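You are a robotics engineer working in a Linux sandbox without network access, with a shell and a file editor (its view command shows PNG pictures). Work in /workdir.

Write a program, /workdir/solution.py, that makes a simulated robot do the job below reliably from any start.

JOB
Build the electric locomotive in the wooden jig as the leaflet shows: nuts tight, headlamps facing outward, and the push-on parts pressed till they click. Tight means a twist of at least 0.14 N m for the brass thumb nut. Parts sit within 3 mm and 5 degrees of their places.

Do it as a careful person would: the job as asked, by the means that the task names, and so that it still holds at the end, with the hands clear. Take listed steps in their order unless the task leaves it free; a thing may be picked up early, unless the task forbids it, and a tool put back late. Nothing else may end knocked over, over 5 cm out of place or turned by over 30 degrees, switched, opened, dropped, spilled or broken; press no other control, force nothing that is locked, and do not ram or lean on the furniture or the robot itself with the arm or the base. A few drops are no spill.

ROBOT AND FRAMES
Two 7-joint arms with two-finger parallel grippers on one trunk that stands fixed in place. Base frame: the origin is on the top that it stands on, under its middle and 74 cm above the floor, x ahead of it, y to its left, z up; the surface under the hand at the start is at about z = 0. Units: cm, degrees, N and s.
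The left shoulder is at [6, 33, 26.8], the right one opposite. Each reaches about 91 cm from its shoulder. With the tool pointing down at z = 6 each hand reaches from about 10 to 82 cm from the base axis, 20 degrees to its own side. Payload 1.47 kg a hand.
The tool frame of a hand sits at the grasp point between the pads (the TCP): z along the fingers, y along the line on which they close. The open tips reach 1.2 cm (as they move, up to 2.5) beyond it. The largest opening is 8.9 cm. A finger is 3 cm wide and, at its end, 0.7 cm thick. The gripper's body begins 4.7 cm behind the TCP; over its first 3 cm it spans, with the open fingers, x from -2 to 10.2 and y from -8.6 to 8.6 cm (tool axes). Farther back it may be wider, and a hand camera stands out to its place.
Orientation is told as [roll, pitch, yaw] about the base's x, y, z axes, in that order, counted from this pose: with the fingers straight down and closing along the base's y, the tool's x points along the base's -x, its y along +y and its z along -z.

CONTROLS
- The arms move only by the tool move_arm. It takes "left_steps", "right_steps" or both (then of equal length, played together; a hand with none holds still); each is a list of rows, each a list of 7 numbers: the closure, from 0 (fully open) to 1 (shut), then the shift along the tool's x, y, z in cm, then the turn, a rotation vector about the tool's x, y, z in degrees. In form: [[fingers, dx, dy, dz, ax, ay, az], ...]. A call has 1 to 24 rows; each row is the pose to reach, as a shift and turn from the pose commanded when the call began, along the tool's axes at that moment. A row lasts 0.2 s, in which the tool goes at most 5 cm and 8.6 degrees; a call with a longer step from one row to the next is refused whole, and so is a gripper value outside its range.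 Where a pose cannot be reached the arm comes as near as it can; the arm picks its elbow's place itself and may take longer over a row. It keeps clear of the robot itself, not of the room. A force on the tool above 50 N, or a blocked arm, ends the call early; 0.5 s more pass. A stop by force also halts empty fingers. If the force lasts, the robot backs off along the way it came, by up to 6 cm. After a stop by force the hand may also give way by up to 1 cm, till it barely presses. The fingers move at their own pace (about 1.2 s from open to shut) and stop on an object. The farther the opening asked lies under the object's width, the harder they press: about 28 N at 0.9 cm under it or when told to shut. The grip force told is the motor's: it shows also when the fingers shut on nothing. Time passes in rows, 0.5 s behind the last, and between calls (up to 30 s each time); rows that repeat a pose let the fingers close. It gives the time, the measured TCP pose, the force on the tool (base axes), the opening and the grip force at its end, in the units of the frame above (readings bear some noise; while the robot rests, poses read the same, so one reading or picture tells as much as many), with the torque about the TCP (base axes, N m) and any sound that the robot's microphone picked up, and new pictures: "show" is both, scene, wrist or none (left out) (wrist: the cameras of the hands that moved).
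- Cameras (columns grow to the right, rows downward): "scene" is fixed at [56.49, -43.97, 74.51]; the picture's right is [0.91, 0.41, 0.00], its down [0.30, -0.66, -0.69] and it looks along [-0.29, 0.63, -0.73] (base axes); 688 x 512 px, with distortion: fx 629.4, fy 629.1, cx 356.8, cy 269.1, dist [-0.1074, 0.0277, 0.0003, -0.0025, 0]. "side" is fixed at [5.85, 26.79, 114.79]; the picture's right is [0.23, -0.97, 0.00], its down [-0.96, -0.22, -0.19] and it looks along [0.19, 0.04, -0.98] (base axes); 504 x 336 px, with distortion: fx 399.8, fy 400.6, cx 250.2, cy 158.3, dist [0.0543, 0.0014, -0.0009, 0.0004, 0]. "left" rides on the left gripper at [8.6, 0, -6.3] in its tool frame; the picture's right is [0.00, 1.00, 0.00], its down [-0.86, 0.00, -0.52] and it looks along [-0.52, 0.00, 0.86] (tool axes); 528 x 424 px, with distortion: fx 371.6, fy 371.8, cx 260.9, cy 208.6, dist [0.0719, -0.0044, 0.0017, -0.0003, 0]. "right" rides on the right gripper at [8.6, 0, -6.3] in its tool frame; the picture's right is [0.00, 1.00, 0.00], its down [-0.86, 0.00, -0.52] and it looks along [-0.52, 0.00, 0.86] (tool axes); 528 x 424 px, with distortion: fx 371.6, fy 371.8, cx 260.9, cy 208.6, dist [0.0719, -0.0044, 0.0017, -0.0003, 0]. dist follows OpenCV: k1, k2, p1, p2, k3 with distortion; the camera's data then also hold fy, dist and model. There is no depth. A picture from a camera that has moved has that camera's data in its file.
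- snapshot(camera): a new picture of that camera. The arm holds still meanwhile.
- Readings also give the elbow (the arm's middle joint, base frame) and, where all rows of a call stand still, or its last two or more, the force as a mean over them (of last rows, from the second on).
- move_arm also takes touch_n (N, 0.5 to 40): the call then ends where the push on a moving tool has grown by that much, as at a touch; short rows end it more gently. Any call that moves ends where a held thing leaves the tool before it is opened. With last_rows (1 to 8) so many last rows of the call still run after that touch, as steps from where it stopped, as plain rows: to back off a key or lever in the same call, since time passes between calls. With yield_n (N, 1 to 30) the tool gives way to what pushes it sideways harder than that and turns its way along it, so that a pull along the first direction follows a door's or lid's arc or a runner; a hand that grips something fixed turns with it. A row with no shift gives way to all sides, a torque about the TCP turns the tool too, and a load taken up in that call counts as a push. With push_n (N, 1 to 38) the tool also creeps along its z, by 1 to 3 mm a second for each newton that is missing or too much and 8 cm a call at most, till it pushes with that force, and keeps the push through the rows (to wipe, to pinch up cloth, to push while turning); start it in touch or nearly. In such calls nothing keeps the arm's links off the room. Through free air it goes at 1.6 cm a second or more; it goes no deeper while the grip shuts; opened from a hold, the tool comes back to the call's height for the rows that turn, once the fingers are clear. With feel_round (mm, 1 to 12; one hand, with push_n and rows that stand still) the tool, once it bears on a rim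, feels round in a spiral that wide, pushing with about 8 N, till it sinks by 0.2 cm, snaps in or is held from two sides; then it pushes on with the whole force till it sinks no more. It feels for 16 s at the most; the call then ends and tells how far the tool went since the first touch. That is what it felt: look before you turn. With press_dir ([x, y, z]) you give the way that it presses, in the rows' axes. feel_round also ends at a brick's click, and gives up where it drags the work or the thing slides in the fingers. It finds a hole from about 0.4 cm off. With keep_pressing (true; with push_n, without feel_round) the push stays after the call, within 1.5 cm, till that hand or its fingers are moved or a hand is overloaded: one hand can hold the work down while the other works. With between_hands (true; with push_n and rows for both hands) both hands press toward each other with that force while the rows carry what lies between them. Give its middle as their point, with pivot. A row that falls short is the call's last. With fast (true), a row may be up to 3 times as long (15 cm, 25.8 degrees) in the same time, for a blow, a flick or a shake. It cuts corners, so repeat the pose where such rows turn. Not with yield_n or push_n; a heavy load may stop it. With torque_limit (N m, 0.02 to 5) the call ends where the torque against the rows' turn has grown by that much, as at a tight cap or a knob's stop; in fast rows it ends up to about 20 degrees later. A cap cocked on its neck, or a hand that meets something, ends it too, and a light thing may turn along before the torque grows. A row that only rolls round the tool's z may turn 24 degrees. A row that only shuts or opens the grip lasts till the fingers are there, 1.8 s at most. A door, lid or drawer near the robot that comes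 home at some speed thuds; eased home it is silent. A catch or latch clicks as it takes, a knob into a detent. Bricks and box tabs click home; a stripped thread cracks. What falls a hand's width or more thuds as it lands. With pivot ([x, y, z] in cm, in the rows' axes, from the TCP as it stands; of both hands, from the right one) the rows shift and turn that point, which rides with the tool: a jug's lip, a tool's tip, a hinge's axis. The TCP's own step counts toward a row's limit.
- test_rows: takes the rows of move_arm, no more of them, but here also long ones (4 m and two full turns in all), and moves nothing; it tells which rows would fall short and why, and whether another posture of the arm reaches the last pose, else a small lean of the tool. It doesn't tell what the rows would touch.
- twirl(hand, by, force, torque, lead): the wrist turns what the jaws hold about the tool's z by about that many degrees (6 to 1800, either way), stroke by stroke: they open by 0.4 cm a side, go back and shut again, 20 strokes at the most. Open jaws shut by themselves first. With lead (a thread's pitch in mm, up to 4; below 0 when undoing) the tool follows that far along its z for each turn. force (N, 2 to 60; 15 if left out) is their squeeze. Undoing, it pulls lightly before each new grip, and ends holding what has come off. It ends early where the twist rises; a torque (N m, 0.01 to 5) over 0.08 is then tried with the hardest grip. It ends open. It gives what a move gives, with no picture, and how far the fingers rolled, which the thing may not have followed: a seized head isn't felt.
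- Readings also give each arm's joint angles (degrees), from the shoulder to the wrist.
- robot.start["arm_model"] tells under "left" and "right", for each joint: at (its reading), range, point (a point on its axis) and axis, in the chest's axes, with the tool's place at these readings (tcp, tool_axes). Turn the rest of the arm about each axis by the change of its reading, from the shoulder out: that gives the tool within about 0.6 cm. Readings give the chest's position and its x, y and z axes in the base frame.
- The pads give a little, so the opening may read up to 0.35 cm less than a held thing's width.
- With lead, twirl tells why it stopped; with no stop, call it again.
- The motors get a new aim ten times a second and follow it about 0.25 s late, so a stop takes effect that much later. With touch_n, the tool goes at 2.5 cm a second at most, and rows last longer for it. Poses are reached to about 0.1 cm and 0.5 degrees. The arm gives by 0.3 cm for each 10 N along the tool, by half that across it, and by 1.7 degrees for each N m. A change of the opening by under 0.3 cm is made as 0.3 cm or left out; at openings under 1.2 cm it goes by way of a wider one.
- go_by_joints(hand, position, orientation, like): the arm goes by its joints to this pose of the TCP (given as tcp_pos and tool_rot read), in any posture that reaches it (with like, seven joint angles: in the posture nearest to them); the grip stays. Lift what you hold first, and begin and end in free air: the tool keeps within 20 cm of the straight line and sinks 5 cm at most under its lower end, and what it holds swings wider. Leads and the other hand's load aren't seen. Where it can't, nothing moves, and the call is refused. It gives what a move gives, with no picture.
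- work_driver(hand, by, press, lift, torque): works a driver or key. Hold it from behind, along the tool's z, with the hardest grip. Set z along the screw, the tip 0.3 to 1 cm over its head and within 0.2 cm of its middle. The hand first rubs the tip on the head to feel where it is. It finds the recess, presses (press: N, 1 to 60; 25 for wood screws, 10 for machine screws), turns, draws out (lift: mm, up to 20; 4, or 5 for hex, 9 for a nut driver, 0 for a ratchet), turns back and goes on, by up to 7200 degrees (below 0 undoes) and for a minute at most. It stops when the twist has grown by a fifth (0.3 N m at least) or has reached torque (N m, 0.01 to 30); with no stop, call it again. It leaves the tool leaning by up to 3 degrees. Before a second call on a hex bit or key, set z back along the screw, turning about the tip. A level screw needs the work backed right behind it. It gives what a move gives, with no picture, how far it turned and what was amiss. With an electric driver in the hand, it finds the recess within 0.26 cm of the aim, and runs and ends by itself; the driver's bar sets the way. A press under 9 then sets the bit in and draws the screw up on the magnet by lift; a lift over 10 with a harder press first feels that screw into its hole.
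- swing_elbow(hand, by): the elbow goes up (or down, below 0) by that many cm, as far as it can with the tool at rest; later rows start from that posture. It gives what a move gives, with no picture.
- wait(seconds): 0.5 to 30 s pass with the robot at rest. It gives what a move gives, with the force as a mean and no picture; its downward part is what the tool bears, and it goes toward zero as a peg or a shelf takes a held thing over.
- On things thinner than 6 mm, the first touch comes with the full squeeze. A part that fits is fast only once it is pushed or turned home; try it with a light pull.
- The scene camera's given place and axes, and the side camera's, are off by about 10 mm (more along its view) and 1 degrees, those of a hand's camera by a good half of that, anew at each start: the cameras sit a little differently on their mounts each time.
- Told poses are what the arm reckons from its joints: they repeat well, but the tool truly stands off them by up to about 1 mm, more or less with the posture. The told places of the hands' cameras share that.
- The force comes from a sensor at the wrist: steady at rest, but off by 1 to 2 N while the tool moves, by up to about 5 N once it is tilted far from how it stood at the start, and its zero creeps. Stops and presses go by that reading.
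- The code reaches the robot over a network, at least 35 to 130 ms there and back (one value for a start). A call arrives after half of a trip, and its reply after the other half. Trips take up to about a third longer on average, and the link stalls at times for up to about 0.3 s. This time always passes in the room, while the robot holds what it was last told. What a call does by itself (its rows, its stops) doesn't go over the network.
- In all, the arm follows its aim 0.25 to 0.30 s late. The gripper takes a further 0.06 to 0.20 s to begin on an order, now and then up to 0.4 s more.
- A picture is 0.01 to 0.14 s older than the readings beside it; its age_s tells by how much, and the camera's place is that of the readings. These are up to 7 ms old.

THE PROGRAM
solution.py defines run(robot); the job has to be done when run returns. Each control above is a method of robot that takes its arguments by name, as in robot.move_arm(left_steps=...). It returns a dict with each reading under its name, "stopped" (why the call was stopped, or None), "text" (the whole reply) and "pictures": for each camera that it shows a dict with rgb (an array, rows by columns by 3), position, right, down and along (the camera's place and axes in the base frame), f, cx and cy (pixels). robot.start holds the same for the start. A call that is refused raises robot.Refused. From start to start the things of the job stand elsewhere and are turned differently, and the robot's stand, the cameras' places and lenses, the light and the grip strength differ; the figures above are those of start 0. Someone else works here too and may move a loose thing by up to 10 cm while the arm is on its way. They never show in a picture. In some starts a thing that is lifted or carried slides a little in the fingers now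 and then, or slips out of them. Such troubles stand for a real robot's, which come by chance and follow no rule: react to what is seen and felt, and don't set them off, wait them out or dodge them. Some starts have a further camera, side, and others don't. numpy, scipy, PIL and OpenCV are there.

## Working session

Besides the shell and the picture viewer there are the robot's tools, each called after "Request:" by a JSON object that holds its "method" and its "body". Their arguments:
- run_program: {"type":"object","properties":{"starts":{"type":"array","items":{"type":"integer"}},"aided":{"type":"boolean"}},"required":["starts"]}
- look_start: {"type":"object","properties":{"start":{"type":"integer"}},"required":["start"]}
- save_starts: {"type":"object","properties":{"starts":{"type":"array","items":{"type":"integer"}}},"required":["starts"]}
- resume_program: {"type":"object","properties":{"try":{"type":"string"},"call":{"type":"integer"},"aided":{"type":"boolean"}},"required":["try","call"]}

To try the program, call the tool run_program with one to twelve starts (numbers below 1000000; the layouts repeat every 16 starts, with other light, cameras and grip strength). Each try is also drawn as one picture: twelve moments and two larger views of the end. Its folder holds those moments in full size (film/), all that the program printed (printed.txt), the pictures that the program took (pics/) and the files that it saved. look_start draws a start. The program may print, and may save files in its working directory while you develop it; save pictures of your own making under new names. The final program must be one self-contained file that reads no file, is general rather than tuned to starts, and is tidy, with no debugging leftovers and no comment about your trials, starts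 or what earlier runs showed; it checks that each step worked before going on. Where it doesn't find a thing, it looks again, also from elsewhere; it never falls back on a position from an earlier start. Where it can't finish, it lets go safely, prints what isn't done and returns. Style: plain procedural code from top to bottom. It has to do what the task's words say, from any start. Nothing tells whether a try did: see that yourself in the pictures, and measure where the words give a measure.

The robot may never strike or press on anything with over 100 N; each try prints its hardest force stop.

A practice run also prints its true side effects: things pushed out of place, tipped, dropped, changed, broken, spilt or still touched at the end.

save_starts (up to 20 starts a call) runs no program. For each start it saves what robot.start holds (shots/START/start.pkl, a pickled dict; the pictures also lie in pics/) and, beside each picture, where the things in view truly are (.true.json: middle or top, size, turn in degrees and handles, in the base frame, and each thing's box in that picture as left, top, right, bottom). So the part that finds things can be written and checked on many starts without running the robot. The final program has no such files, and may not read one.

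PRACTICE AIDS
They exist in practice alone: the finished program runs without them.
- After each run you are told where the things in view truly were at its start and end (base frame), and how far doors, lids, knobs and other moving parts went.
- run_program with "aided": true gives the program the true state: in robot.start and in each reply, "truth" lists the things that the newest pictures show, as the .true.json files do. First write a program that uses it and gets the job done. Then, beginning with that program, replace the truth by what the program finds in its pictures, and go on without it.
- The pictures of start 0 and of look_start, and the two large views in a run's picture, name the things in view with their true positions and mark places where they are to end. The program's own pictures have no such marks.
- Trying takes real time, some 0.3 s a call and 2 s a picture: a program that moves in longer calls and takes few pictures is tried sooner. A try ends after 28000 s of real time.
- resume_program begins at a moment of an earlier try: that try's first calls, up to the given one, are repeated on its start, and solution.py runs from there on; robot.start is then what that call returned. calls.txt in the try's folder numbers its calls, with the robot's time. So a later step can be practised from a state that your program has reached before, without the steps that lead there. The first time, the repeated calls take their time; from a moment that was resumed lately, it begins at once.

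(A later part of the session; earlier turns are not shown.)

Request:
{"method": "run_program", "body": {"starts": [48,49,50,51,52,53,54,55]}}

```text
start 48: the program ran to its end; ended at 1776 s after 867 calls; force stops 0; side effects: none; picture: runs/032_start48/film.png
truly, at the start (base frame, cm): cast chassis block middle [21.2, 32.7, 2.8], turned -81.0 degrees; red driving wheelset middle [29.3, 45.8, 1.4], turned -105.0 degrees; red driving wheelset middle [34.4, 57.9, 1.4], turned -113.0 degrees; twin-worm motor middle [19.1, 53.9, 1.0], turned 3.0 degrees; black footplate middle [42.7, 9.2, 1.1], turned 91.0 degrees; round ballast disc middle [62.3, 65.9, 0.7], turned -16.0 degrees; round ballast disc middle [49.2, 73.5, 0.7], turned 44.0 degrees; locomotive cab middle [45.4, 32.0, 2.6], turned 32.0 degrees; red bonnet middle [30.3, -6.0, 2.0], turned 168.0 degrees; red bonnet middle [34.2, 15.3, 2.0], turned -21.0 degrees; hook coupling middle [43.9, 41.9, 0.8], turned 41.0 degrees; hook coupling middle [48.5, 53.3, 0.8], turned -127.0 degrees; brass thumb nut middle [10.6, 59.7, 0.6], turned -17.0 degrees; brass thumb nut middle [37.1, 66.0, 0.6], turned 40.0 degrees; green decoder board middle [61.2, 56.5, 0.9], turned 7.0 degrees; small loudspeaker middle [15.7, 44.7, 0.7], turned -2.0 degrees
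truly, at the end (base frame, cm): cast chassis block middle [31.9, 32.0, 5.4], turned -90.0 degrees; red driving wheelset middle [32.0, 35.6, 3.7], turned 90.0 degrees; red driving wheelset middle [32.0, 28.4, 3.7], turned -90.0 degrees; twin-worm motor middle [32.0, 32.0, 4.8], turned -89.0 degrees; black footplate middle [31.9, 32.0, 5.2], turned 90.0 degrees; round ballast disc middle [31.9, 38.3, 6.4], turned 102.0 degrees; round ballast disc middle [31.9, 25.6, 6.4], turned -103.0 degrees; locomotive cab middle [31.9, 32.0, 8.3], turned -90.0 degrees; red bonnet middle [31.9, 25.9, 7.6], turned -90.0 degrees; red bonnet middle [31.9, 38.1, 7.6], turned 90.0 degrees; hook coupling middle [31.9, 43.3, 5.3], turned 89.0 degrees; hook coupling middle [31.9, 20.8, 5.3], turned -90.0 degrees; brass thumb nut middle [31.9, 38.4, 7.6], turned -120.0 degrees; brass thumb nut middle [32.0, 25.6, 7.6], turned -41.0 degrees; green decoder board middle [31.9, 32.0, 6.6], turned -90.0 degrees; small loudspeaker middle [31.9, 32.0, 7.4], turned -86.0 degrees
Trying again, as the right arm has no clear way.
The locomotive is built.

start 49: the program ran to its end; ended at 2061 s after 1036 calls; force stops 0; side effects: none; picture: runs/032_start49/film.png
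truly, at the start (base frame, cm): cast chassis block middle [30.4, 0.0, 2.8], turned -111.0 degrees; red driving wheelset middle [21.7, 16.8, 1.4], turned -74.0 degrees; red driving wheelset middle [19.6, 23.5, 1.4], turned -105.0 degrees; twin-worm motor middle [19.9, 10.5, 1.0], turned 171.0 degrees; black footplate middle [32.2, -26.5, 1.1], turned -105.0 degrees; round ballast disc middle [35.0, 44.8, 0.7], turned 159.0 degrees; round ballast disc middle [28.3, 18.1, 0.7], turned 54.0 degrees; locomotive cab middle [14.1, 1.0, 2.6], turned 125.0 degrees; red bonnet middle [21.6, -22.8, 2.0], turned 108.0 degrees; red bonnet middle [13.6, -44.6, 2.0], turned -161.0 degrees; hook coupling middle [12.2, -9.7, 0.8], turned 97.0 degrees; hook coupling middle [10.7, 16.9, 0.8], turned 136.0 degrees; brass thumb nut middle [11.1, 12.5, 0.6], turned 86.0 degrees; brass thumb nut middle [40.5, 13.7, 0.6], turned -41.0 degrees; green decoder board middle [39.4, 34.8, 0.9], turned -174.0 degrees; small loudspeaker middle [0.0, 15.9, 0.7], turned 30.0 degrees
truly, at the end (base frame, cm): twin-worm motor middle [22.0, -3.0, 4.8], turned 90.0 degrees; black footplate middle [22.0, -3.0, 5.2], turned -90.0 degrees; round ballast disc middle [22.0, -9.5, 6.4], turned 145.0 degrees; locomotive cab middle [21.9, -3.0, 8.3], turned -90.0 degrees; red bonnet middle [21.9, 3.1, 7.6], turned 90.0 degrees; red bonnet middle [22.0, -9.1, 7.6], turned -90.0 degrees; hook coupling middle [21.9, 8.3, 5.3], turned 90.0 degrees; hook coupling middle [22.0, -14.3, 5.3], turned -91.0 degrees; brass thumb nut middle [22.0, -9.4, 7.6], turned 113.0 degrees; brass thumb nut middle [22.0, 3.4, 7.6], turned -121.0 degrees; green decoder board middle [22.0, -3.0, 6.6], turned -90.0 degrees; grey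 cab roof middle [21.9, -3.0, 11.7], turned 90.0 degrees; roof pantograph middle [21.9, -3.0, 13.7], turned -90.0 degrees; black headlamp middle [21.9, 5.0, 9.9], turned 90.0 degrees; black headlamp middle [22.0, -11.1, 9.9], turned -90.0 degrees
Trying again, as the fingers did not get the disc as they should.
The locomotive is built.

start 50: the program ran to its end; ended at 2032 s after 1034 calls; force stops 0; side effects: none; picture: runs/032_start50/film.png
truly, at the start (base frame, cm): cast chassis block middle [38.8, 43.6, 2.8], turned 112.0 degrees; red driving wheelset middle [30.6, 49.8, 1.4], turned -77.0 degrees; red driving wheelset middle [23.6, 50.6, 1.4], turned -89.0 degrees; twin-worm motor middle [11.0, 51.3, 1.0], turned 88.0 degrees; black footplate middle [43.1, 18.1, 1.1], turned -96.0 degrees; round ballast disc middle [13.7, 61.3, 0.7], turned 42.0 degrees; round ballast disc middle [47.0, 46.2, 0.7], turned 86.0 degrees; locomotive cab middle [23.3, 32.3, 2.6], turned 110.0 degrees; red bonnet middle [33.1, 16.7, 2.0], turned 131.0 degrees; red bonnet middle [25.7, 3.7, 2.0], turned -122.0 degrees; hook coupling middle [25.8, 38.6, 0.8], turned -168.0 degrees; hook coupling middle [28.0, 44.6, 0.8], turned -44.0 degrees; brass thumb nut middle [47.2, 53.7, 0.6], turned 20.0 degrees; brass thumb nut middle [50.9, 73.6, 0.6], turned 46.0 degrees; green decoder board middle [26.5, 59.8, 0.9], turned -105.0 degrees; small loudspeaker middle [47.2, 64.8, 0.7], turned -87.0 degrees
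truly, at the end (base frame, cm): cast chassis block middle [31.9, 32.0, 5.4], turned 90.0 degrees; red driving wheelset middle [31.9, 28.3, 3.7], turned -90.0 degrees; red driving wheelset middle [31.9, 35.6, 3.7], turned -90.0 degrees; black footplate middle [31.9, 31.9, 5.2], turned -90.0 degrees; round ballast disc middle [32.0, 25.6, 6.4], turned -53.0 degrees; locomotive cab middle [31.9, 31.9, 8.3], turned -90.0 degrees; red bonnet middle [31.9, 38.0, 7.6], turned 90.0 degrees; red bonnet middle [31.9, 25.8, 7.6], turned -90.0 degrees; hook coupling middle [31.9, 43.2, 5.3], turned 89.0 degrees; brass thumb nut middle [31.9, 38.4, 7.6], turned 24.0 degrees; brass thumb nut middle [32.0, 25.6, 7.6], turned -115.0 degrees; small loudspeaker middle [31.9, 31.9, 7.4], turned -29.0 degrees; grey cab roof middle [31.9, 31.9, 11.7], turned 90.0 degrees; roof pantograph middle [31.9, 31.9, 13.7], turned 90.0 degrees; black headlamp middle [31.9, 39.9, 9.9], turned 90.0 degrees; black headlamp middle [31.9, 23.9, 9.9], turned -90.0 degrees
Trying again, as the fingers did not get the wheelset as they should.
Trying again, as the board has slid in the fingers.
Trying again, as the bonnet has slid in the fingers.
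Trying again, as the coupling slipped out of the fingers.
Trying again, as the coupling has slid in the fingers.
The locomotive is built.

start 51: the program ran to its end; ended at 1846 s after 912 calls; force stops 0; side effects: none; picture: runs/032_start51/film.png
truly, at the start (base frame, cm): cast chassis block middle [42.7, 8.0, 2.8], turned 81.0 degrees; red driving wheelset middle [20.0, 9.3, 1.4], turned -109.0 degrees; red driving wheelset middle [28.6, 22.1, 1.4], turned -89.0 degrees; twin-worm motor middle [37.6, 23.2, 1.0], turned 43.0 degrees; black footplate middle [39.6, -21.8, 1.1], turned -177.0 degrees; round ballast disc middle [63.3, 25.6, 0.7], turned 21.0 degrees; round ballast disc middle [12.7, 21.4, 0.7], turned -141.0 degrees; locomotive cab middle [17.1, -23.7, 2.6], turned -148.0 degrees; red bonnet middle [37.7, -41.6, 2.0], turned -116.0 degrees; red bonnet middle [58.1, -33.7, 2.0], turned -138.0 degrees; hook coupling middle [26.7, -12.2, 0.8], turned -109.0 degrees; hook coupling middle [24.8, 15.4, 0.8], turned -169.0 degrees; brass thumb nut middle [34.7, 34.2, 0.6], turned -139.0 degrees; brass thumb nut middle [34.0, 14.5, 0.6], turned -13.0 degrees; green decoder board middle [22.0, 34.2, 0.9], turned 148.0 degrees; small loudspeaker middle [50.6, 1.7, 0.7], turned -85.0 degrees
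truly, at the end (base frame, cm): cast chassis block middle [32.0, -3.0, 5.4], turned 90.0 degrees; red driving wheelset middle [31.9, -6.7, 3.7], turned -90.0 degrees; red driving wheelset middle [31.9, 0.6, 3.7], turned -90.0 degrees; twin-worm motor middle [31.9, -3.0, 4.8], turned 90.0 degrees; black footplate middle [32.0, -3.1, 5.2], turned -90.0 degrees; locomotive cab middle [31.9, -3.1, 8.3], turned -90.0 degrees; red bonnet middle [32.0, -9.2, 7.6], turned -90.0 degrees; red bonnet middle [31.9, 3.0, 7.6], turned 90.0 degrees; hook coupling middle [32.0, -14.3, 5.3], turned -90.0 degrees; grey cab roof middle [31.9, -3.1, 11.7], turned 90.0 degrees; roof pantograph middle [31.9, -3.1, 13.7], turned 91.0 degrees; black headlamp middle [31.9, 4.9, 9.9], turned 90.0 degrees; black headlamp middle [32.0, -11.1, 9.9], turned -89.0 degrees
Trying again, as the fingers did not get the coupling as they should.
The locomotive is built.

start 52: the program ran to its end; ended at 2124 s after 1000 calls; force stops 0; side effects: none; picture: runs/032_start52/film.png
truly, at the start (base frame, cm): cast chassis block middle [45.0, 4.0, 2.8], turned -93.0 degrees; red driving wheelset middle [18.8, 3.5, 1.4], turned -98.0 degrees; red driving wheelset middle [32.6, 17.1, 1.4], turned -70.0 degrees; twin-worm motor middle [21.8, 16.1, 1.0], turned 142.0 degrees; black footplate middle [40.8, -22.2, 1.1], turned -89.0 degrees; round ballast disc middle [30.5, 23.9, 0.7], turned 97.0 degrees; round ballast disc middle [13.8, 14.7, 0.7], turned 69.0 degrees; locomotive cab middle [24.6, -7.0, 2.6], turned 80.0 degrees; red bonnet middle [50.2, -46.6, 2.0], turned -110.0 degrees; red bonnet middle [35.8, -39.6, 2.0], turned -152.0 degrees; hook coupling middle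 [62.0, 21.6, 0.8], turned 61.0 degrees; hook coupling middle [35.4, 35.5, 0.8], turned 109.0 degrees; brass thumb nut middle [18.8, 26.3, 0.6], turned -41.0 degrees; brass thumb nut middle [39.3, 14.5, 0.6], turned 153.0 degrees; green decoder board middle [24.4, 2.6, 0.9], turned 169.0 degrees; small loudspeaker middle [48.0, 30.1, 0.7], turned 22.0 degrees
truly, at the end (base frame, cm): cast chassis block middle [32.0, -8.0, 5.4], turned 90.0 degrees; red driving wheelset middle [31.9, -11.6, 3.7], turned 90.0 degrees; red driving wheelset middle [31.9, -4.5, 3.7], turned 90.0 degrees; twin-worm motor middle [32.0, -8.0, 4.8], turned 90.0 degrees; black footplate middle [32.0, -8.0, 5.2], turned -90.0 degrees; round ballast disc middle [32.0, -1.7, 6.4], turned 83.0 degrees; round ballast disc middle [32.0, -14.5, 6.4], turned 97.0 degrees; locomotive cab middle [32.0, -8.0, 8.3], turned 90.0 degrees; red bonnet middle [32.0, -1.9, 7.6], turned 90.0 degrees; red bonnet middle [31.9, -14.1, 7.6], turned -90.0 degrees; hook coupling middle [32.0, 3.3, 5.3], turned 91.0 degrees; hook coupling middle [32.0, -19.2, 5.3], turned -90.0 degrees; brass thumb nut middle [32.0, -14.4, 7.6], turned 117.0 degrees; brass thumb nut middle [32.0, -1.6, 7.6], turned -102.0 degrees; green decoder board middle [32.0, -8.0, 6.6], turned 90.0 degrees; grey cab roof middle [32.0, -8.0, 11.7], turned -90.0 degrees
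Trying again, as the fingers did not get the bonnet as they should.
Trying again, as the bonnet has slid in the fingers.
Trying again, as the roof slipped out of the fingers.
The locomotive is built.

start 53: the program ran to its end; ended at 2322 s after 1162 calls; force stops 0; side effects: none; picture: runs/032_start53/film.png
truly, at the start (base frame, cm): cast chassis block middle [40.4, 29.5, 2.8], turned -83.0 degrees; red driving wheelset middle [36.8, 16.0, 1.4], turned -66.0 degrees; red driving wheelset middle [17.3, 35.4, 1.4], turned -125.0 degrees; twin-worm motor middle [19.1, -0.5, 1.0], turned 112.0 degrees; black footplate middle [40.4, -5.3, 1.1], turned -85.0 degrees; round ballast disc middle [51.4, 45.0, 0.7], turned 52.0 degrees; locomotive cab middle [38.0, -37.3, 2.6], turned 159.0 degrees; red bonnet middle [15.8, -23.9, 2.0], turned 21.0 degrees; red bonnet middle [31.2, -9.5, 2.0], turned -39.0 degrees; hook coupling middle [29.6, 28.7, 0.8], turned -61.0 degrees; hook coupling middle [25.4, 39.2, 0.8], turned -132.0 degrees; brass thumb nut middle [26.7, 34.0, 0.6], turned -10.0 degrees; brass thumb nut middle [32.3, 49.1, 0.6], turned -79.0 degrees; green decoder board middle [20.0, 41.9, 0.9], turned -9.0 degrees; small loudspeaker middle [17.9, 9.9, 0.7], turned -154.0 degrees; grey cab roof middle [54.3, -31.4, 1.4], turned 166.0 degrees
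truly, at the end (base frame, cm): red driving wheelset middle [26.9, 10.5, 3.7], turned -90.0 degrees; red driving wheelset middle [27.0, 3.3, 3.7], turned 90.0 degrees; twin-worm motor middle [27.0, 7.0, 4.8], turned -90.0 degrees; black footplate middle [26.9, 6.9, 5.2], turned 90.0 degrees; round ballast disc middle [27.0, 0.6, 6.4], turned -123.0 degrees; locomotive cab middle [26.9, 6.9, 8.3], turned -90.0 degrees; red bonnet middle [27.0, 13.0, 7.6], turned 90.0 degrees; red bonnet middle [26.9, 0.8, 7.6], turned -90.0 degrees; hook coupling middle [26.9, -4.4, 5.3], turned -90.0 degrees; brass thumb nut middle [27.0, 13.4, 7.6], turned -142.0 degrees; brass thumb nut middle [27.0, 0.6, 7.6], turned 60.0 degrees; green decoder board middle [26.9, 6.9, 6.6], turned -90.0 degrees; small loudspeaker middle [26.9, 6.9, 7.4], turned -160.0 degrees; grey cab roof middle [26.9, 6.9, 11.7], turned -90.0 degrees; roof pantograph middle [26.9, 6.9, 13.7], turned 90.0 degrees; black headlamp middle [26.9, -1.1, 9.9], turned -91.0 degrees
Trying again, as the chassis slipped out of the fingers.
Trying again, as the wheelset is not where it was.
Trying again, as the nut slipped out of the fingers.
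Trying again, as the nut is not where it was.
Trying again, as the lamp slipped out of the fingers.
The locomotive is built.

start 54: the program ran to its end; ended at 1810 s after 911 calls; force stops 0; side effects: none; picture: runs/032_start54/film.png
truly, at the start (base frame, cm): cast chassis block middle [43.6, 21.0, 2.8], turned 173.0 degrees; red driving wheelset middle [41.4, 11.7, 1.4], turned -120.0 degrees; red driving wheelset middle [26.9, 27.0, 1.4], turned -108.0 degrees; twin-worm motor middle [61.4, 23.2, 1.0], turned 172.0 degrees; black footplate middle [25.7, -12.3, 1.1], turned 175.0 degrees; round ballast disc middle [17.2, 30.9, 0.7], turned 69.0 degrees; round ballast disc middle [13.8, 10.6, 0.7], turned -22.0 degrees; locomotive cab middle [36.6, -42.7, 2.6], turned 139.0 degrees; red bonnet middle [26.3, -27.8, 2.0], turned -79.0 degrees; red bonnet middle [35.1, -23.8, 2.0], turned 33.0 degrees; hook coupling middle [27.1, -4.3, 0.8], turned 79.0 degrees; hook coupling middle [27.7, 16.6, 0.8], turned 160.0 degrees; brass thumb nut middle [57.3, 29.6, 0.6], turned -24.0 degrees; brass thumb nut middle [27.5, 34.4, 0.6], turned 45.0 degrees; green decoder board middle [37.7, 50.3, 0.9], turned -39.0 degrees; small loudspeaker middle [41.0, 37.6, 0.7], turned -69.0 degrees
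truly, at the end (base frame, cm): cast chassis block middle [32.0, 2.0, 5.4], turned -90.0 degrees; red driving wheelset middle [31.9, 5.6, 3.7], turned -90.0 degrees; red driving wheelset middle [31.9, -1.6, 3.7], turned -90.0 degrees; black footplate middle [31.9, 2.1, 5.2], turned 90.0 degrees; round ballast disc middle [32.0, -4.4, 6.4], turned -58.0 degrees; round ballast disc middle [32.0, 8.4, 6.4], turned 106.0 degrees; locomotive cab middle [31.9, 2.1, 8.3], turned -90.0 degrees; red bonnet middle [31.9, -4.0, 7.6], turned -90.0 degrees; red bonnet middle [31.9, 8.2, 7.6], turned 90.0 degrees; hook coupling middle [31.9, -9.2, 5.3], turned -91.0 degrees; hook coupling middle [31.9, 13.4, 5.3], turned 90.0 degrees; brass thumb nut middle [32.0, -4.4, 7.6], turned -3.0 degrees; brass thumb nut middle [32.0, 8.4, 7.6], turned -52.0 degrees; green decoder board middle [31.9, 2.1, 6.6], turned 90.0 degrees; small loudspeaker middle [31.9, 2.1, 7.4], turned 132.0 degrees; grey cab roof middle [31.9, 2.1, 11.7], turned 90.0 degrees
The locomotive is built.

start 55: the program ran to its end; ended at 2014 s after 948 calls; force stops 0; side effects: none; picture: runs/032_start55/film.png
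truly, at the start (base frame, cm): cast chassis block middle [47.7, 7.4, 2.8], turned -74.0 degrees; red driving wheelset middle [30.8, 6.0, 1.4], turned -71.0 degrees; red driving wheelset middle [21.1, 17.5, 1.4], turned -104.0 degrees; twin-worm motor middle [37.6, 11.2, 1.0], turned -108.0 degrees; black footplate middle [47.6, -18.2, 1.1], turned -82.0 degrees; round ballast disc middle [14.7, 24.3, 0.7], turned -65.0 degrees; round ballast disc middle [37.0, 25.9, 0.7], turned 146.0 degrees; locomotive cab middle [25.5, -41.2, 2.6], turned 72.0 degrees; red bonnet middle [36.3, -23.4, 2.0], turned 115.0 degrees; red bonnet middle [52.1, -39.5, 2.0], turned 111.0 degrees; hook coupling middle [37.2, -9.0, 0.8], turned 32.0 degrees; hook coupling middle [47.3, 22.1, 0.8], turned 111.0 degrees; brass thumb nut middle [23.2, 2.6, 0.6], turned 107.0 degrees; brass thumb nut middle [37.1, 19.1, 0.6], turned -4.0 degrees; green decoder board middle [50.1, 30.2, 0.9], turned 149.0 degrees; small loudspeaker middle [28.3, 16.3, 0.7], turned -141.0 degrees
truly, at the end (base frame, cm): cast chassis block middle [32.0, -8.0, 5.4], turned 90.0 degrees; red driving wheelset middle [32.0, -11.6, 3.7], turned 90.0 degrees; red driving wheelset middle [32.0, -4.4, 3.7], turned -90.0 degrees; twin-worm motor middle [32.0, -8.0, 4.8], turned 90.0 degrees; black footplate middle [32.0, -7.9, 5.2], turned -90.0 degrees; round ballast disc middle [32.0, -14.4, 6.4], turned -147.0 degrees; round ballast disc middle [32.0, -1.6, 6.4], turned -174.0 degrees; locomotive cab middle [32.0, -7.9, 8.3], turned 90.0 degrees; red bonnet middle [32.0, -1.8, 7.6], turned 90.0 degrees; red bonnet middle [32.0, -14.0, 7.6], turned -90.0 degrees; hook coupling middle [32.0, -19.2, 5.3], turned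 -90.0 degrees; hook coupling middle [32.0, 3.4, 5.3], turned 90.0 degrees; brass thumb nut middle [32.0, -14.4, 7.6], turned -77.0 degrees; brass thumb nut middle [32.0, -1.6, 7.6], turned -72.0 degrees; green decoder board middle [32.0, -7.9, 6.6], turned -90.0 degrees; small loudspeaker middle [32.0, -7.9, 7.4], turned -124.0 degrees
Trying again, as the fingers did not get the wheelset as they should.
The locomotive is built.
```

View /workdir/runs/032_start53/film.png

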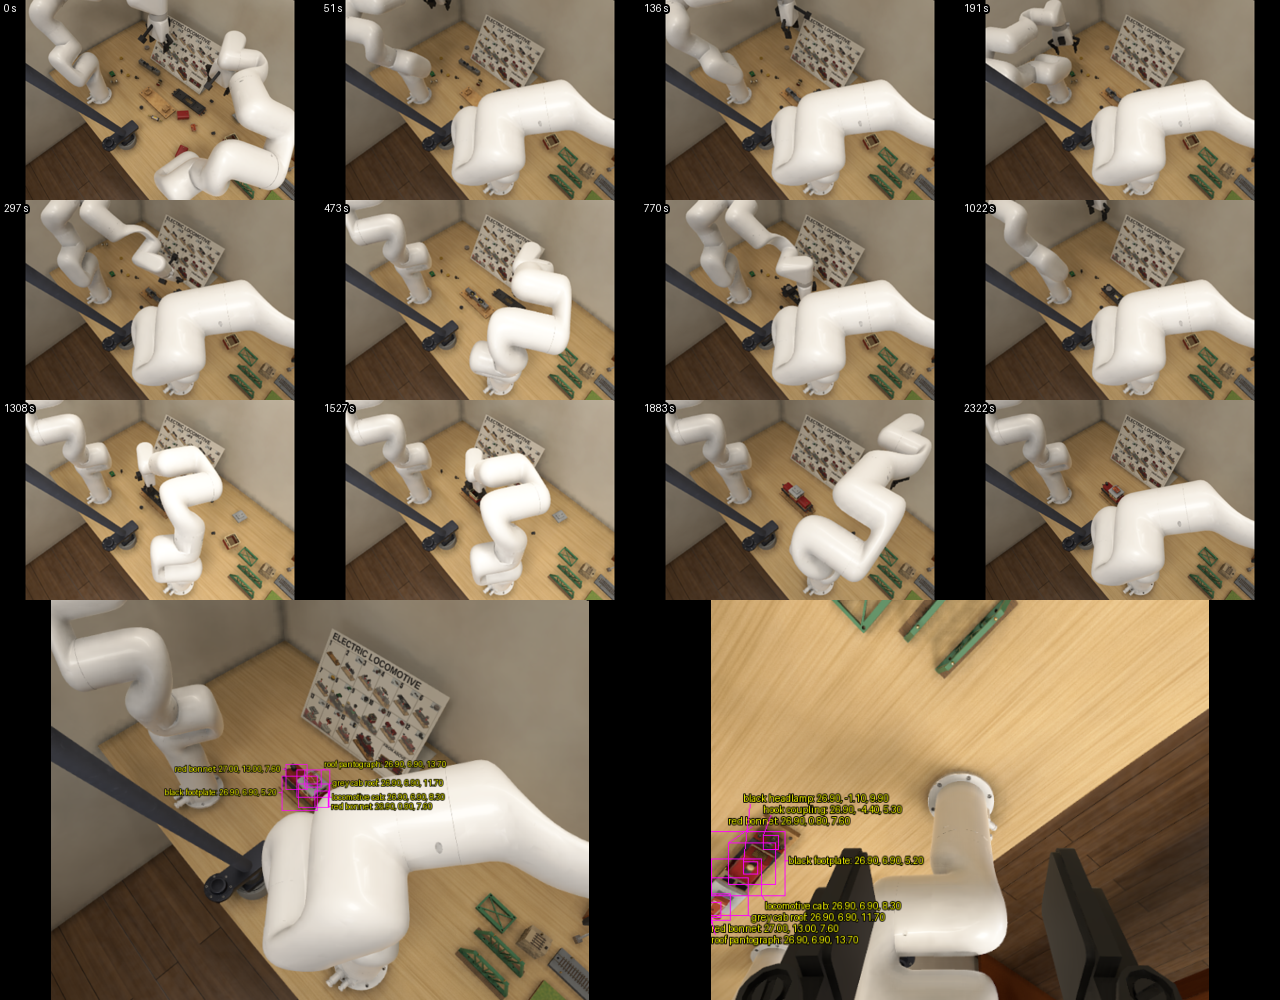

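```bash
cd /workdir; ls runs/032_start53 runs/032_start53/film; ls runs/032_start53/pics | tail -5; cat endpics.py
```

```text
runs/032_start53:
calls.txt
film
film.png
pics
printed.txt
solution.py

runs/032_start53/film:
00_0s.png
01_51s.png
02_136s.png
03_191s.png
04_297s.png
05_473s.png
06_770s.png
07_1022s.png
08_1308s.png
09_1527s.png
10_1883s.png
11_2322s.png
984_left.png
989_left.json
989_left.png
993_left.json
993_left.png
import sys, glob, cv2, numpy as np
runs = sorted(glob.glob(f"runs/{sys.argv[1]}_start*"), key=lambda r: int(r.split("start")[1]))
tiles = []
for r in runs:
    files = sorted(glob.glob(r + "/pics/*.png"), key=lambda f: int(f.split("/")[-1].split("_")[0]))
    im = cv2.imread(files[-1 - (int(sys.argv[2]) if len(sys.argv) > 2 else 0)])
    im = cv2.resize(im, (400, 321), interpolation=cv2.INTER_AREA)
    cv2.putText(im, r.split("start")[1], (4, 20), 0, 0.7, (255, 0, 0), 2)
    tiles.append(im)
while len(tiles) % 4: tiles.append(np.zeros_like(tiles[0]))
cv2.imwrite("v/a.png", np.vstack([np.hstack(tiles[i:i + 4]) for i in range(0, len(tiles), 4)]))
```

```bash
cd /workdir; python endpics.py 032
```

```text
(no output)
```

View /workdir/v/a.png

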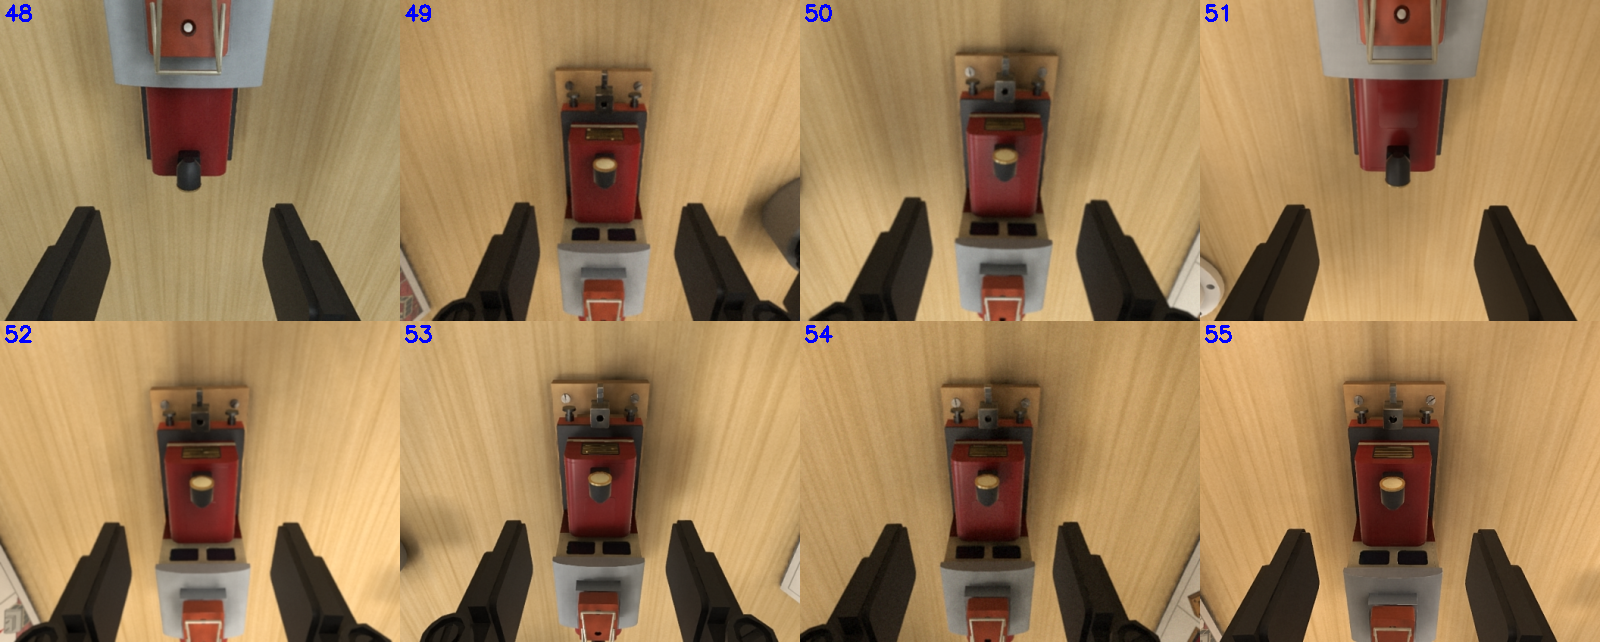

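Request:
{"method": "run_program", "body": {"starts": [56,57,58,59,60,61,62,63]}}

```text
start 56: the program ran to its end; ended at 2033 s after 1005 calls; force stops 0; side effects: none; picture: runs/033_start56/film.png
truly, at the start (base frame, cm): cast chassis block middle [45.1, 15.6, 2.8], turned 88.0 degrees; red driving wheelset middle [20.1, 14.9, 1.4], turned -91.0 degrees; red driving wheelset middle [18.3, 26.7, 1.4], turned -86.0 degrees; twin-worm motor middle [38.0, 20.8, 1.0], turned 71.0 degrees; black footplate middle [45.1, -9.7, 1.1], turned -105.0 degrees; round ballast disc middle [57.0, 42.4, 0.7], turned -177.0 degrees; round ballast disc middle [63.8, 27.6, 0.7], turned -38.0 degrees; locomotive cab middle [24.3, 0.0, 2.6], turned -14.0 degrees; red bonnet middle [33.0, -30.6, 2.0], turned -61.0 degrees; red bonnet middle [45.9, -34.0, 2.0], turned -67.0 degrees; hook coupling middle [32.1, 27.2, 0.8], turned -165.0 degrees; hook coupling middle [52.0, 32.9, 0.8], turned 126.0 degrees; brass thumb nut middle [30.3, 44.8, 0.6], turned -112.0 degrees; brass thumb nut middle [20.6, 36.9, 0.6], turned 27.0 degrees; green decoder board middle [27.1, 18.8, 0.9], turned 73.0 degrees; small loudspeaker middle [34.8, 35.7, 0.7], turned -65.0 degrees
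truly, at the end (base frame, cm): cast chassis block middle [32.0, 2.0, 5.4], turned 90.0 degrees; red driving wheelset middle [31.9, -1.6, 3.7], turned 90.0 degrees; black footplate middle [32.0, 2.1, 5.2], turned 90.0 degrees; locomotive cab middle [32.0, 2.1, 8.3], turned -90.0 degrees; red bonnet middle [32.0, -4.0, 7.6], turned -90.0 degrees; red bonnet middle [31.9, 8.1, 7.6], turned 90.0 degrees; hook coupling middle [32.0, -9.2, 5.3], turned -91.0 degrees; grey cab roof middle [32.0, 2.1, 11.7], turned -90.0 degrees; roof pantograph middle [32.0, 2.1, 13.7], turned 90.0 degrees; black headlamp middle [31.9, 10.1, 9.9], turned 90.0 degrees; black headlamp middle [32.0, -6.0, 9.9], turned -89.0 degrees
Trying again, as the nut slipped out of the fingers.
Trying again, as the coupling slipped out of the fingers.
Trying again, as the pantograph slipped out of the fingers.
The locomotive is built.

start 57: the program ran to its end; ended at 2173 s after 1076 calls; force stops 0; side effects: none; picture: runs/033_start57/film.png
truly, at the start (base frame, cm): cast chassis block middle [10.3, 57.4, 2.8], turned -39.0 degrees; red driving wheelset middle [25.2, 64.0, 1.4], turned -87.0 degrees; red driving wheelset middle [17.2, 70.7, 1.4], turned -77.0 degrees; twin-worm motor middle [64.5, 83.3, 1.0], turned -85.0 degrees; black footplate middle [39.5, 38.8, 1.1], turned -110.0 degrees; round ballast disc middle [40.1, 88.9, 0.7], turned 44.0 degrees; round ballast disc middle [61.8, 71.8, 0.7], turned -37.0 degrees; locomotive cab middle [41.0, 58.3, 2.6], turned -73.0 degrees; red bonnet middle [22.2, 6.7, 2.0], turned 178.0 degrees; red bonnet middle [33.4, 13.3, 2.0], turned -38.0 degrees; hook coupling middle [24.0, 46.6, 0.8], turned 57.0 degrees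; hook coupling middle [40.0, 75.6, 0.8], turned 130.0 degrees; brass thumb nut middle [53.5, 80.4, 0.6], turned -67.0 degrees; brass thumb nut middle [46.2, 67.7, 0.6], turned -162.0 degrees; green decoder board middle [40.3, 68.8, 0.9], turned 162.0 degrees; small loudspeaker middle [27.1, 58.5, 0.7], turned -113.0 degrees
truly, at the end (base frame, cm): cast chassis block middle [32.0, 52.0, 5.4], turned -90.0 degrees; red driving wheelset middle [31.9, 55.6, 3.7], turned 90.0 degrees; twin-worm motor middle [31.9, 52.0, 4.8], turned 90.0 degrees; black footplate middle [31.9, 51.9, 5.2], turned -90.0 degrees; round ballast disc middle [31.9, 58.4, 6.4], turned -96.0 degrees; round ballast disc middle [32.0, 45.6, 6.4], turned 93.0 degrees; locomotive cab middle [31.9, 51.9, 8.3], turned -90.0 degrees; red bonnet middle [31.9, 45.8, 7.6], turned -90.0 degrees; red bonnet middle [31.9, 58.0, 7.6], turned 90.0 degrees; hook coupling middle [32.0, 40.6, 5.3], turned -90.0 degrees; hook coupling middle [31.8, 63.2, 5.3], turned 90.0 degrees; brass thumb nut middle [32.0, 45.6, 7.6], turned 59.0 degrees; brass thumb nut middle [32.0, 58.4, 7.6], turned 7.0 degrees; green decoder board middle [31.9, 51.9, 6.6], turned 91.0 degrees; grey cab roof middle [31.9, 51.9, 11.7], turned -90.0 degrees; roof pantograph middle [31.9, 51.9, 13.7], turned -90.0 degrees
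Trying again, as the wheelset has slid in the fingers.
Trying again, as the bonnet has slid in the fingers.
Trying again, as the roof slipped out of the fingers.
Trying again, as the pantograph slipped out of the fingers.
The locomotive is built.

start 58: the program ran to its end; ended at 2423 s after 1140 calls; force stops 0; side effects: none; picture: runs/033_start58/film.png
truly, at the start (base frame, cm): cast chassis block middle [38.7, 27.1, 2.8], turned -84.0 degrees; red driving wheelset middle [30.5, 30.1, 1.4], turned -91.0 degrees; red driving wheelset middle [24.5, 40.9, 1.4], turned -131.0 degrees; twin-worm motor middle [17.2, 17.2, 1.0], turned -125.0 degrees; black footplate middle [38.8, 4.9, 1.1], turned -93.0 degrees; round ballast disc middle [41.9, 51.0, 0.7], turned 44.0 degrees; round ballast disc middle [23.6, 58.6, 0.7], turned 118.0 degrees; locomotive cab middle [4.1, 12.8, 2.6], turned 121.0 degrees; red bonnet middle [26.1, -26.3, 2.0], turned -25.0 degrees; red bonnet middle [17.3, -9.1, 2.0], turned -37.0 degrees; hook coupling middle [29.5, -0.1, 0.8], turned 119.0 degrees; hook coupling middle [30.9, 34.5, 0.8], turned 3.0 degrees; brass thumb nut middle [21.6, 30.7, 0.6], turned -158.0 degrees; brass thumb nut middle [18.6, 42.5, 0.6], turned -75.0 degrees; green decoder board middle [27.2, 47.3, 0.9], turned -112.0 degrees; small loudspeaker middle [41.0, 44.2, 0.7], turned 77.0 degrees
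truly, at the end (base frame, cm): cast chassis block middle [27.0, 17.0, 5.4], turned -90.0 degrees; red driving wheelset middle [27.0, 20.6, 3.7], turned -89.0 degrees; red driving wheelset middle [26.9, 13.4, 3.7], turned 90.0 degrees; twin-worm motor middle [27.0, 17.0, 4.8], turned 90.0 degrees; black footplate middle [27.0, 16.9, 5.2], turned 90.0 degrees; round ballast disc middle [26.9, 10.5, 6.4], turned -33.0 degrees; round ballast disc middle [27.0, 23.3, 6.4], turned -83.0 degrees; locomotive cab middle [27.0, 16.9, 8.3], turned -90.0 degrees; red bonnet middle [26.9, 23.0, 7.6], turned 90.0 degrees; red bonnet middle [27.0, 10.8, 7.6], turned -90.0 degrees; hook coupling middle [26.9, 28.2, 5.3], turned 89.0 degrees; hook coupling middle [27.0, 5.6, 5.3], turned -91.0 degrees; brass thumb nut middle [27.0, 10.6, 7.6], turned -7.0 degrees; brass thumb nut middle [27.0, 23.4, 7.6], turned 159.0 degrees; green decoder board middle [27.0, 16.9, 6.6], turned -90.0 degrees; small loudspeaker middle [27.0, 16.9, 7.4], turned -16.0 degrees
Trying again, as the fingers did not get the wheelset as they should.
Trying again, as the footplate slipped out of the fingers.
Trying again, as the bonnet has slid in the fingers.
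Trying again, as the coupling has slid in the fingers.
Trying again, as the pantograph has slid in the fingers.
The locomotive is built.

start 59: the program ran to its end; ended at 1746 s after 883 calls; force stops 0; side effects: none; picture: runs/033_start59/film.png
truly, at the start (base frame, cm): cast chassis block middle [20.8, 15.9, 2.8], turned 114.0 degrees; red driving wheelset middle [35.2, 16.0, 1.4], turned -119.0 degrees; red driving wheelset middle [25.8, 28.7, 1.4], turned -96.0 degrees; twin-worm motor middle [15.7, 40.0, 1.0], turned -160.0 degrees; black footplate middle [17.7, -22.4, 1.1], turned 98.0 degrees; round ballast disc middle [31.8, 41.5, 0.7], turned -73.0 degrees; round ballast disc middle [41.7, 41.9, 0.7], turned -166.0 degrees; locomotive cab middle [44.1, -15.7, 2.6], turned 31.0 degrees; red bonnet middle [28.0, -14.9, 2.0], turned 46.0 degrees; red bonnet middle [30.1, -40.5, 2.0], turned 20.0 degrees; hook coupling middle [46.8, 31.1, 0.8], turned 50.0 degrees; hook coupling middle [28.8, 21.4, 0.8], turned 145.0 degrees; brass thumb nut middle [47.3, -2.1, 0.6], turned 22.0 degrees; brass thumb nut middle [47.4, 21.0, 0.6], turned 97.0 degrees; green decoder board middle [40.6, 8.7, 0.9], turned -124.0 degrees; small loudspeaker middle [41.4, 1.9, 0.7], turned -16.0 degrees
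truly, at the end (base frame, cm): cast chassis block middle [32.0, 2.0, 5.4], turned -90.0 degrees; red driving wheelset middle [31.9, 5.7, 3.7], turned -90.0 degrees; red driving wheelset middle [31.9, -1.5, 3.7], turned -90.0 degrees; twin-worm motor middle [31.9, 2.0, 4.8], turned -90.0 degrees; black footplate middle [32.0, 2.0, 5.2], turned -90.0 degrees; round ballast disc middle [32.0, 8.4, 6.4], turned -148.0 degrees; round ballast disc middle [32.0, -4.3, 6.4], turned 141.0 degrees; locomotive cab middle [31.9, 2.1, 8.3], turned -90.0 degrees; red bonnet middle [31.9, 8.1, 7.6], turned 90.0 degrees; red bonnet middle [32.0, -4.1, 7.6], turned -90.0 degrees; hook coupling middle [32.0, -9.2, 5.3], turned -90.0 degrees; hook coupling middle [31.9, 13.3, 5.3], turned 91.0 degrees; brass thumb nut middle [32.0, -4.4, 7.6], turned 110.0 degrees; green decoder board middle [32.0, 2.0, 6.6], turned -90.0 degrees; small loudspeaker middle [32.0, 2.0, 7.4], turned 18.0 degrees; grey cab roof middle [31.9, 2.1, 11.7], turned 90.0 degrees
The locomotive is built.

start 60: the program ran to its end; ended at 126 s after 87 calls; force stops 0; side effects: none; picture: runs/033_start60/film.png
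truly, at the start (base frame, cm): cast chassis block middle [42.5, 14.0, 2.8], turned 131.0 degrees; red driving wheelset middle [17.7, 29.0, 1.4], turned -80.0 degrees; red driving wheelset middle [23.8, 25.0, 1.4], turned -80.0 degrees; twin-worm motor middle [42.9, 49.6, 1.0], turned 1.0 degrees; black footplate middle [40.2, -5.3, 1.1], turned -173.0 degrees; round ballast disc middle [59.4, 39.3, 0.7], turned 113.0 degrees; round ballast disc middle [11.6, 46.9, 0.7], turned -123.0 degrees; locomotive cab middle [45.6, -22.4, 2.6], turned -130.0 degrees; red bonnet middle [22.7, -6.7, 2.0], turned -148.0 degrees; red bonnet middle [34.5, -34.2, 2.0], turned 108.0 degrees; hook coupling middle [25.1, 12.4, 0.8], turned -44.0 degrees; hook coupling middle [46.2, 27.6, 0.8], turned 5.0 degrees; brass thumb nut middle [36.1, 24.8, 0.6], turned -168.0 degrees; brass thumb nut middle [24.2, 36.9, 0.6], turned -37.0 degrees; green decoder board middle [38.5, 32.2, 0.9], turned -110.0 degrees; small loudspeaker middle [21.0, 15.9, 0.7], turned -83.0 degrees
truly, at the end (base frame, cm): cast chassis block middle [42.5, 14.0, 2.8], turned 131.0 degrees; red driving wheelset middle [17.7, 29.0, 1.4], turned -80.0 degrees; red driving wheelset middle [23.8, 25.0, 1.4], turned -80.0 degrees; twin-worm motor middle [42.9, 49.6, 1.0], turned 1.0 degrees; black footplate middle [40.2, -5.3, 1.1], turned -173.0 degrees; round ballast disc middle [59.4, 39.3, 0.7], turned 113.0 degrees; round ballast disc middle [11.6, 46.9, 0.7], turned -123.0 degrees; locomotive cab middle [45.6, -22.4, 2.6], turned -130.0 degrees; red bonnet middle [22.7, -6.7, 2.0], turned -148.0 degrees; red bonnet middle [34.5, -34.2, 2.0], turned 108.0 degrees; hook coupling middle [25.1, 12.4, 0.8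], turned -44.0 degrees; hook coupling middle [46.2, 27.6, 0.8], turned 5.0 degrees; brass thumb nut middle [36.1, 24.8, 0.6], turned -168.0 degrees; brass thumb nut middle [24.2, 36.9, 0.6], turned -37.0 degrees; green decoder board middle [38.5, 32.2, 0.9], turned -110.0 degrees; small loudspeaker middle [21.0, 15.9, 0.7], turned -83.0 degrees
Giving up, as the jig is not in sight.
Not done: a chassis is not fitted; a wheelset is not fitted; a motor is not fitted; a footplate is not fitted; a disc is not fitted; a nut is not fitted; a board is not fitted; a speaker is not fitted; a cab is not fitted; a bonnet is not fitted; a coupling is not fitted; a roof is not fitted; a pantograph is not fitted; a lamp is not fitted.

start 61: the program ran to its end; ended at 1771 s after 880 calls; force stops 0; side effects: none; picture: runs/033_start61/film.png
truly, at the start (base frame, cm): cast chassis block middle [43.4, 6.4, 2.8], turned 126.0 degrees; red driving wheelset middle [31.4, 16.4, 1.4], turned -52.0 degrees; red driving wheelset middle [21.2, 23.8, 1.4], turned -90.0 degrees; twin-worm motor middle [18.2, -6.1, 1.0], turned 167.0 degrees; black footplate middle [42.6, -20.9, 1.1], turned -86.0 degrees; round ballast disc middle [37.3, 29.4, 0.7], turned -56.0 degrees; round ballast disc middle [45.0, 25.9, 0.7], turned -140.0 degrees; locomotive cab middle [22.2, -40.4, 2.6], turned 141.0 degrees; red bonnet middle [31.2, -29.2, 2.0], turned -118.0 degrees; red bonnet middle [51.9, -37.3, 2.0], turned 63.0 degrees; hook coupling middle [10.5, 3.5, 0.8], turned -30.0 degrees; hook coupling middle [49.5, 17.9, 0.8], turned 123.0 degrees; brass thumb nut middle [39.6, 19.2, 0.6], turned 40.0 degrees; brass thumb nut middle [52.6, 34.9, 0.6], turned 5.0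 degrees; green decoder board middle [22.8, -0.1, 0.9], turned -67.0 degrees; small loudspeaker middle [52.3, 23.2, 0.7], turned -139.0 degrees
truly, at the end (base frame, cm): cast chassis block middle [32.0, -3.0, 5.4], turned 90.0 degrees; red driving wheelset middle [31.9, 0.6, 3.7], turned 90.0 degrees; red driving wheelset middle [32.0, -6.6, 3.7], turned 90.0 degrees; twin-worm motor middle [31.9, -3.0, 4.8], turned 90.0 degrees; black footplate middle [32.0, -3.0, 5.2], turned -90.0 degrees; round ballast disc middle [32.0, 3.4, 6.4], turned 162.0 degrees; round ballast disc middle [32.0, -9.3, 6.4], turned 63.0 degrees; locomotive cab middle [31.9, -3.0, 8.3], turned 90.0 degrees; red bonnet middle [31.9, 3.1, 7.6], turned 90.0 degrees; red bonnet middle [31.9, -9.1, 7.6], turned -90.0 degrees; hook coupling middle [32.0, -14.3, 5.3], turned -90.0 degrees; hook coupling middle [31.9, 8.3, 5.3], turned 90.0 degrees; brass thumb nut middle [32.0, 3.4, 7.6], turned 179.0 degrees; brass thumb nut middle [32.0, -9.4, 7.6], turned 132.0 degrees; green decoder board middle [32.0, -3.0, 6.6], turned -90.0 degrees; small loudspeaker middle [32.0, -3.0, 7.4], turned -74.0 degrees
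Trying again, as the nut is not where it was.
The locomotive is built.

start 62: the program ran to its end; ended at 2268 s after 1102 calls; force stops 0; side effects: none; picture: runs/033_start62/film.png
truly, at the start (base frame, cm): cast chassis block middle [40.3, 23.7, 2.8], turned 70.0 degrees; red driving wheelset middle [31.1, 21.9, 1.4], turned -83.0 degrees; red driving wheelset middle [29.4, 34.9, 1.4], turned -94.0 degrees; twin-worm motor middle [23.6, 32.2, 1.0], turned -82.0 degrees; black footplate middle [44.5, -5.4, 1.1], turned 91.0 degrees; round ballast disc middle [43.0, 37.0, 0.7], turned -146.0 degrees; round ballast disc middle [60.8, 35.6, 0.7], turned 145.0 degrees; locomotive cab middle [16.7, -21.2, 2.6], turned 179.0 degrees; red bonnet middle [36.0, -15.9, 2.0], turned 138.0 degrees; red bonnet middle [13.7, 1.2, 2.0], turned 118.0 degrees; hook coupling middle [51.0, 34.2, 0.8], turned -74.0 degrees; hook coupling middle [21.6, 7.6, 0.8], turned -89.0 degrees; brass thumb nut middle [51.3, 27.4, 0.6], turned 98.0 degrees; brass thumb nut middle [18.3, 18.4, 0.6], turned 11.0 degrees; green decoder board middle [36.4, 43.7, 0.9], turned -126.0 degrees; small loudspeaker middle [47.3, 17.8, 0.7], turned -20.0 degrees
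truly, at the end (base frame, cm): cast chassis block middle [32.0, 7.0, 5.4], turned 90.0 degrees; red driving wheelset middle [31.9, 10.6, 3.7], turned 90.0 degrees; red driving wheelset middle [31.9, 3.5, 3.7], turned -90.0 degrees; twin-worm motor middle [32.0, 7.1, 4.8], turned 91.0 degrees; black footplate middle [32.0, 7.1, 5.2], turned 90.0 degrees; round ballast disc middle [31.9, 0.7, 6.4], turned -44.0 degrees; locomotive cab middle [31.9, 7.1, 8.3], turned -90.0 degrees; red bonnet middle [31.9, 1.0, 7.6], turned -90.0 degrees; red bonnet middle [32.0, 13.2, 7.6], turned 90.0 degrees; hook coupling middle [32.0, -4.2, 5.3], turned -91.0 degrees; hook coupling middle [32.0, 18.3, 5.3], turned 90.0 degrees; brass thumb nut middle [32.0, 13.4, 7.6], turned -172.0 degrees; green decoder board middle [32.0, 7.1, 6.6], turned 90.0 degrees; small loudspeaker middle [32.0, 7.1, 7.4], turned -154.0 degrees; grey cab roof middle [31.9, 7.1, 11.7], turned 90.0 degrees; roof pantograph middle [31.9, 7.1, 13.7], turned -90.0 degrees
Trying again, as the chassis has slid in the fingers.
Trying again, as the wheelset has slid in the fingers.
Trying again, as the wheelset has slid in the fingers.
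Trying again, as the fingers met something on their way to the footplate.
Trying again, as the disc has slid in the fingers.
Trying again, as the roof slipped out of the fingers.
The locomotive is built.

start 63: the program ran to its end; ended at 1809 s after 881 calls; force stops 0; side effects: none; picture: runs/033_start63/film.png
truly, at the start (base frame, cm): cast chassis block middle [24.0, 33.1, 2.8], turned -135.0 degrees; red driving wheelset middle [22.9, 8.1, 1.4], turned -104.0 degrees; red driving wheelset middle [17.8, 21.5, 1.4], turned -108.0 degrees; twin-worm motor middle [35.6, 32.4, 1.0], turned -84.0 degrees; black footplate middle [47.5, -9.2, 1.1], turned -75.0 degrees; round ballast disc middle [59.5, 24.6, 0.7], turned 173.0 degrees; round ballast disc middle [35.5, 17.1, 0.7], turned 105.0 degrees; locomotive cab middle [17.1, 0.2, 2.6], turned -26.0 degrees; red bonnet middle [23.2, -11.8, 2.0], turned 108.0 degrees; red bonnet middle [26.4, -42.3, 2.0], turned -100.0 degrees; hook coupling middle [24.8, 1.6, 0.8], turned -151.0 degrees; hook coupling middle [47.7, 7.5, 0.8], turned 173.0 degrees; brass thumb nut middle [43.1, 11.8, 0.6], turned 72.0 degrees; brass thumb nut middle [44.6, 23.0, 0.6], turned -44.0 degrees; green decoder board middle [11.2, 16.1, 0.9], turned 176.0 degrees; small loudspeaker middle [32.3, 10.0, 0.7], turned 150.0 degrees
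truly, at the end (base frame, cm): cast chassis block middle [32.0, -3.0, 5.4], turned 90.0 degrees; red driving wheelset middle [31.9, 0.6, 3.7], turned -90.0 degrees; red driving wheelset middle [32.0, -6.6, 3.7], turned -90.0 degrees; twin-worm motor middle [32.0, -3.1, 4.8], turned 90.0 degrees; black footplate middle [31.9, -3.0, 5.2], turned -90.0 degrees; round ballast disc middle [32.0, 3.4, 6.4], turned -67.0 degrees; locomotive cab middle [31.9, -3.0, 8.3], turned -90.0 degrees; red bonnet middle [31.9, 3.1, 7.6], turned 90.0 degrees; red bonnet middle [31.9, -9.1, 7.6], turned -90.0 degrees; hook coupling middle [32.0, -14.3, 5.3], turned -90.0 degrees; hook coupling middle [31.9, 8.2, 5.3], turned 89.0 degrees; brass thumb nut middle [32.0, 3.4, 7.6], turned 4.0 degrees; brass thumb nut middle [32.0, -9.4, 7.6], turned 92.0 degrees; green decoder board middle [31.9, -3.0, 6.6], turned 90.0 degrees; small loudspeaker middle [31.9, -3.0, 7.4], turned 93.0 degrees; grey cab roof middle [31.9, -3.0, 11.7], turned 91.0 degrees
The locomotive is built.
```

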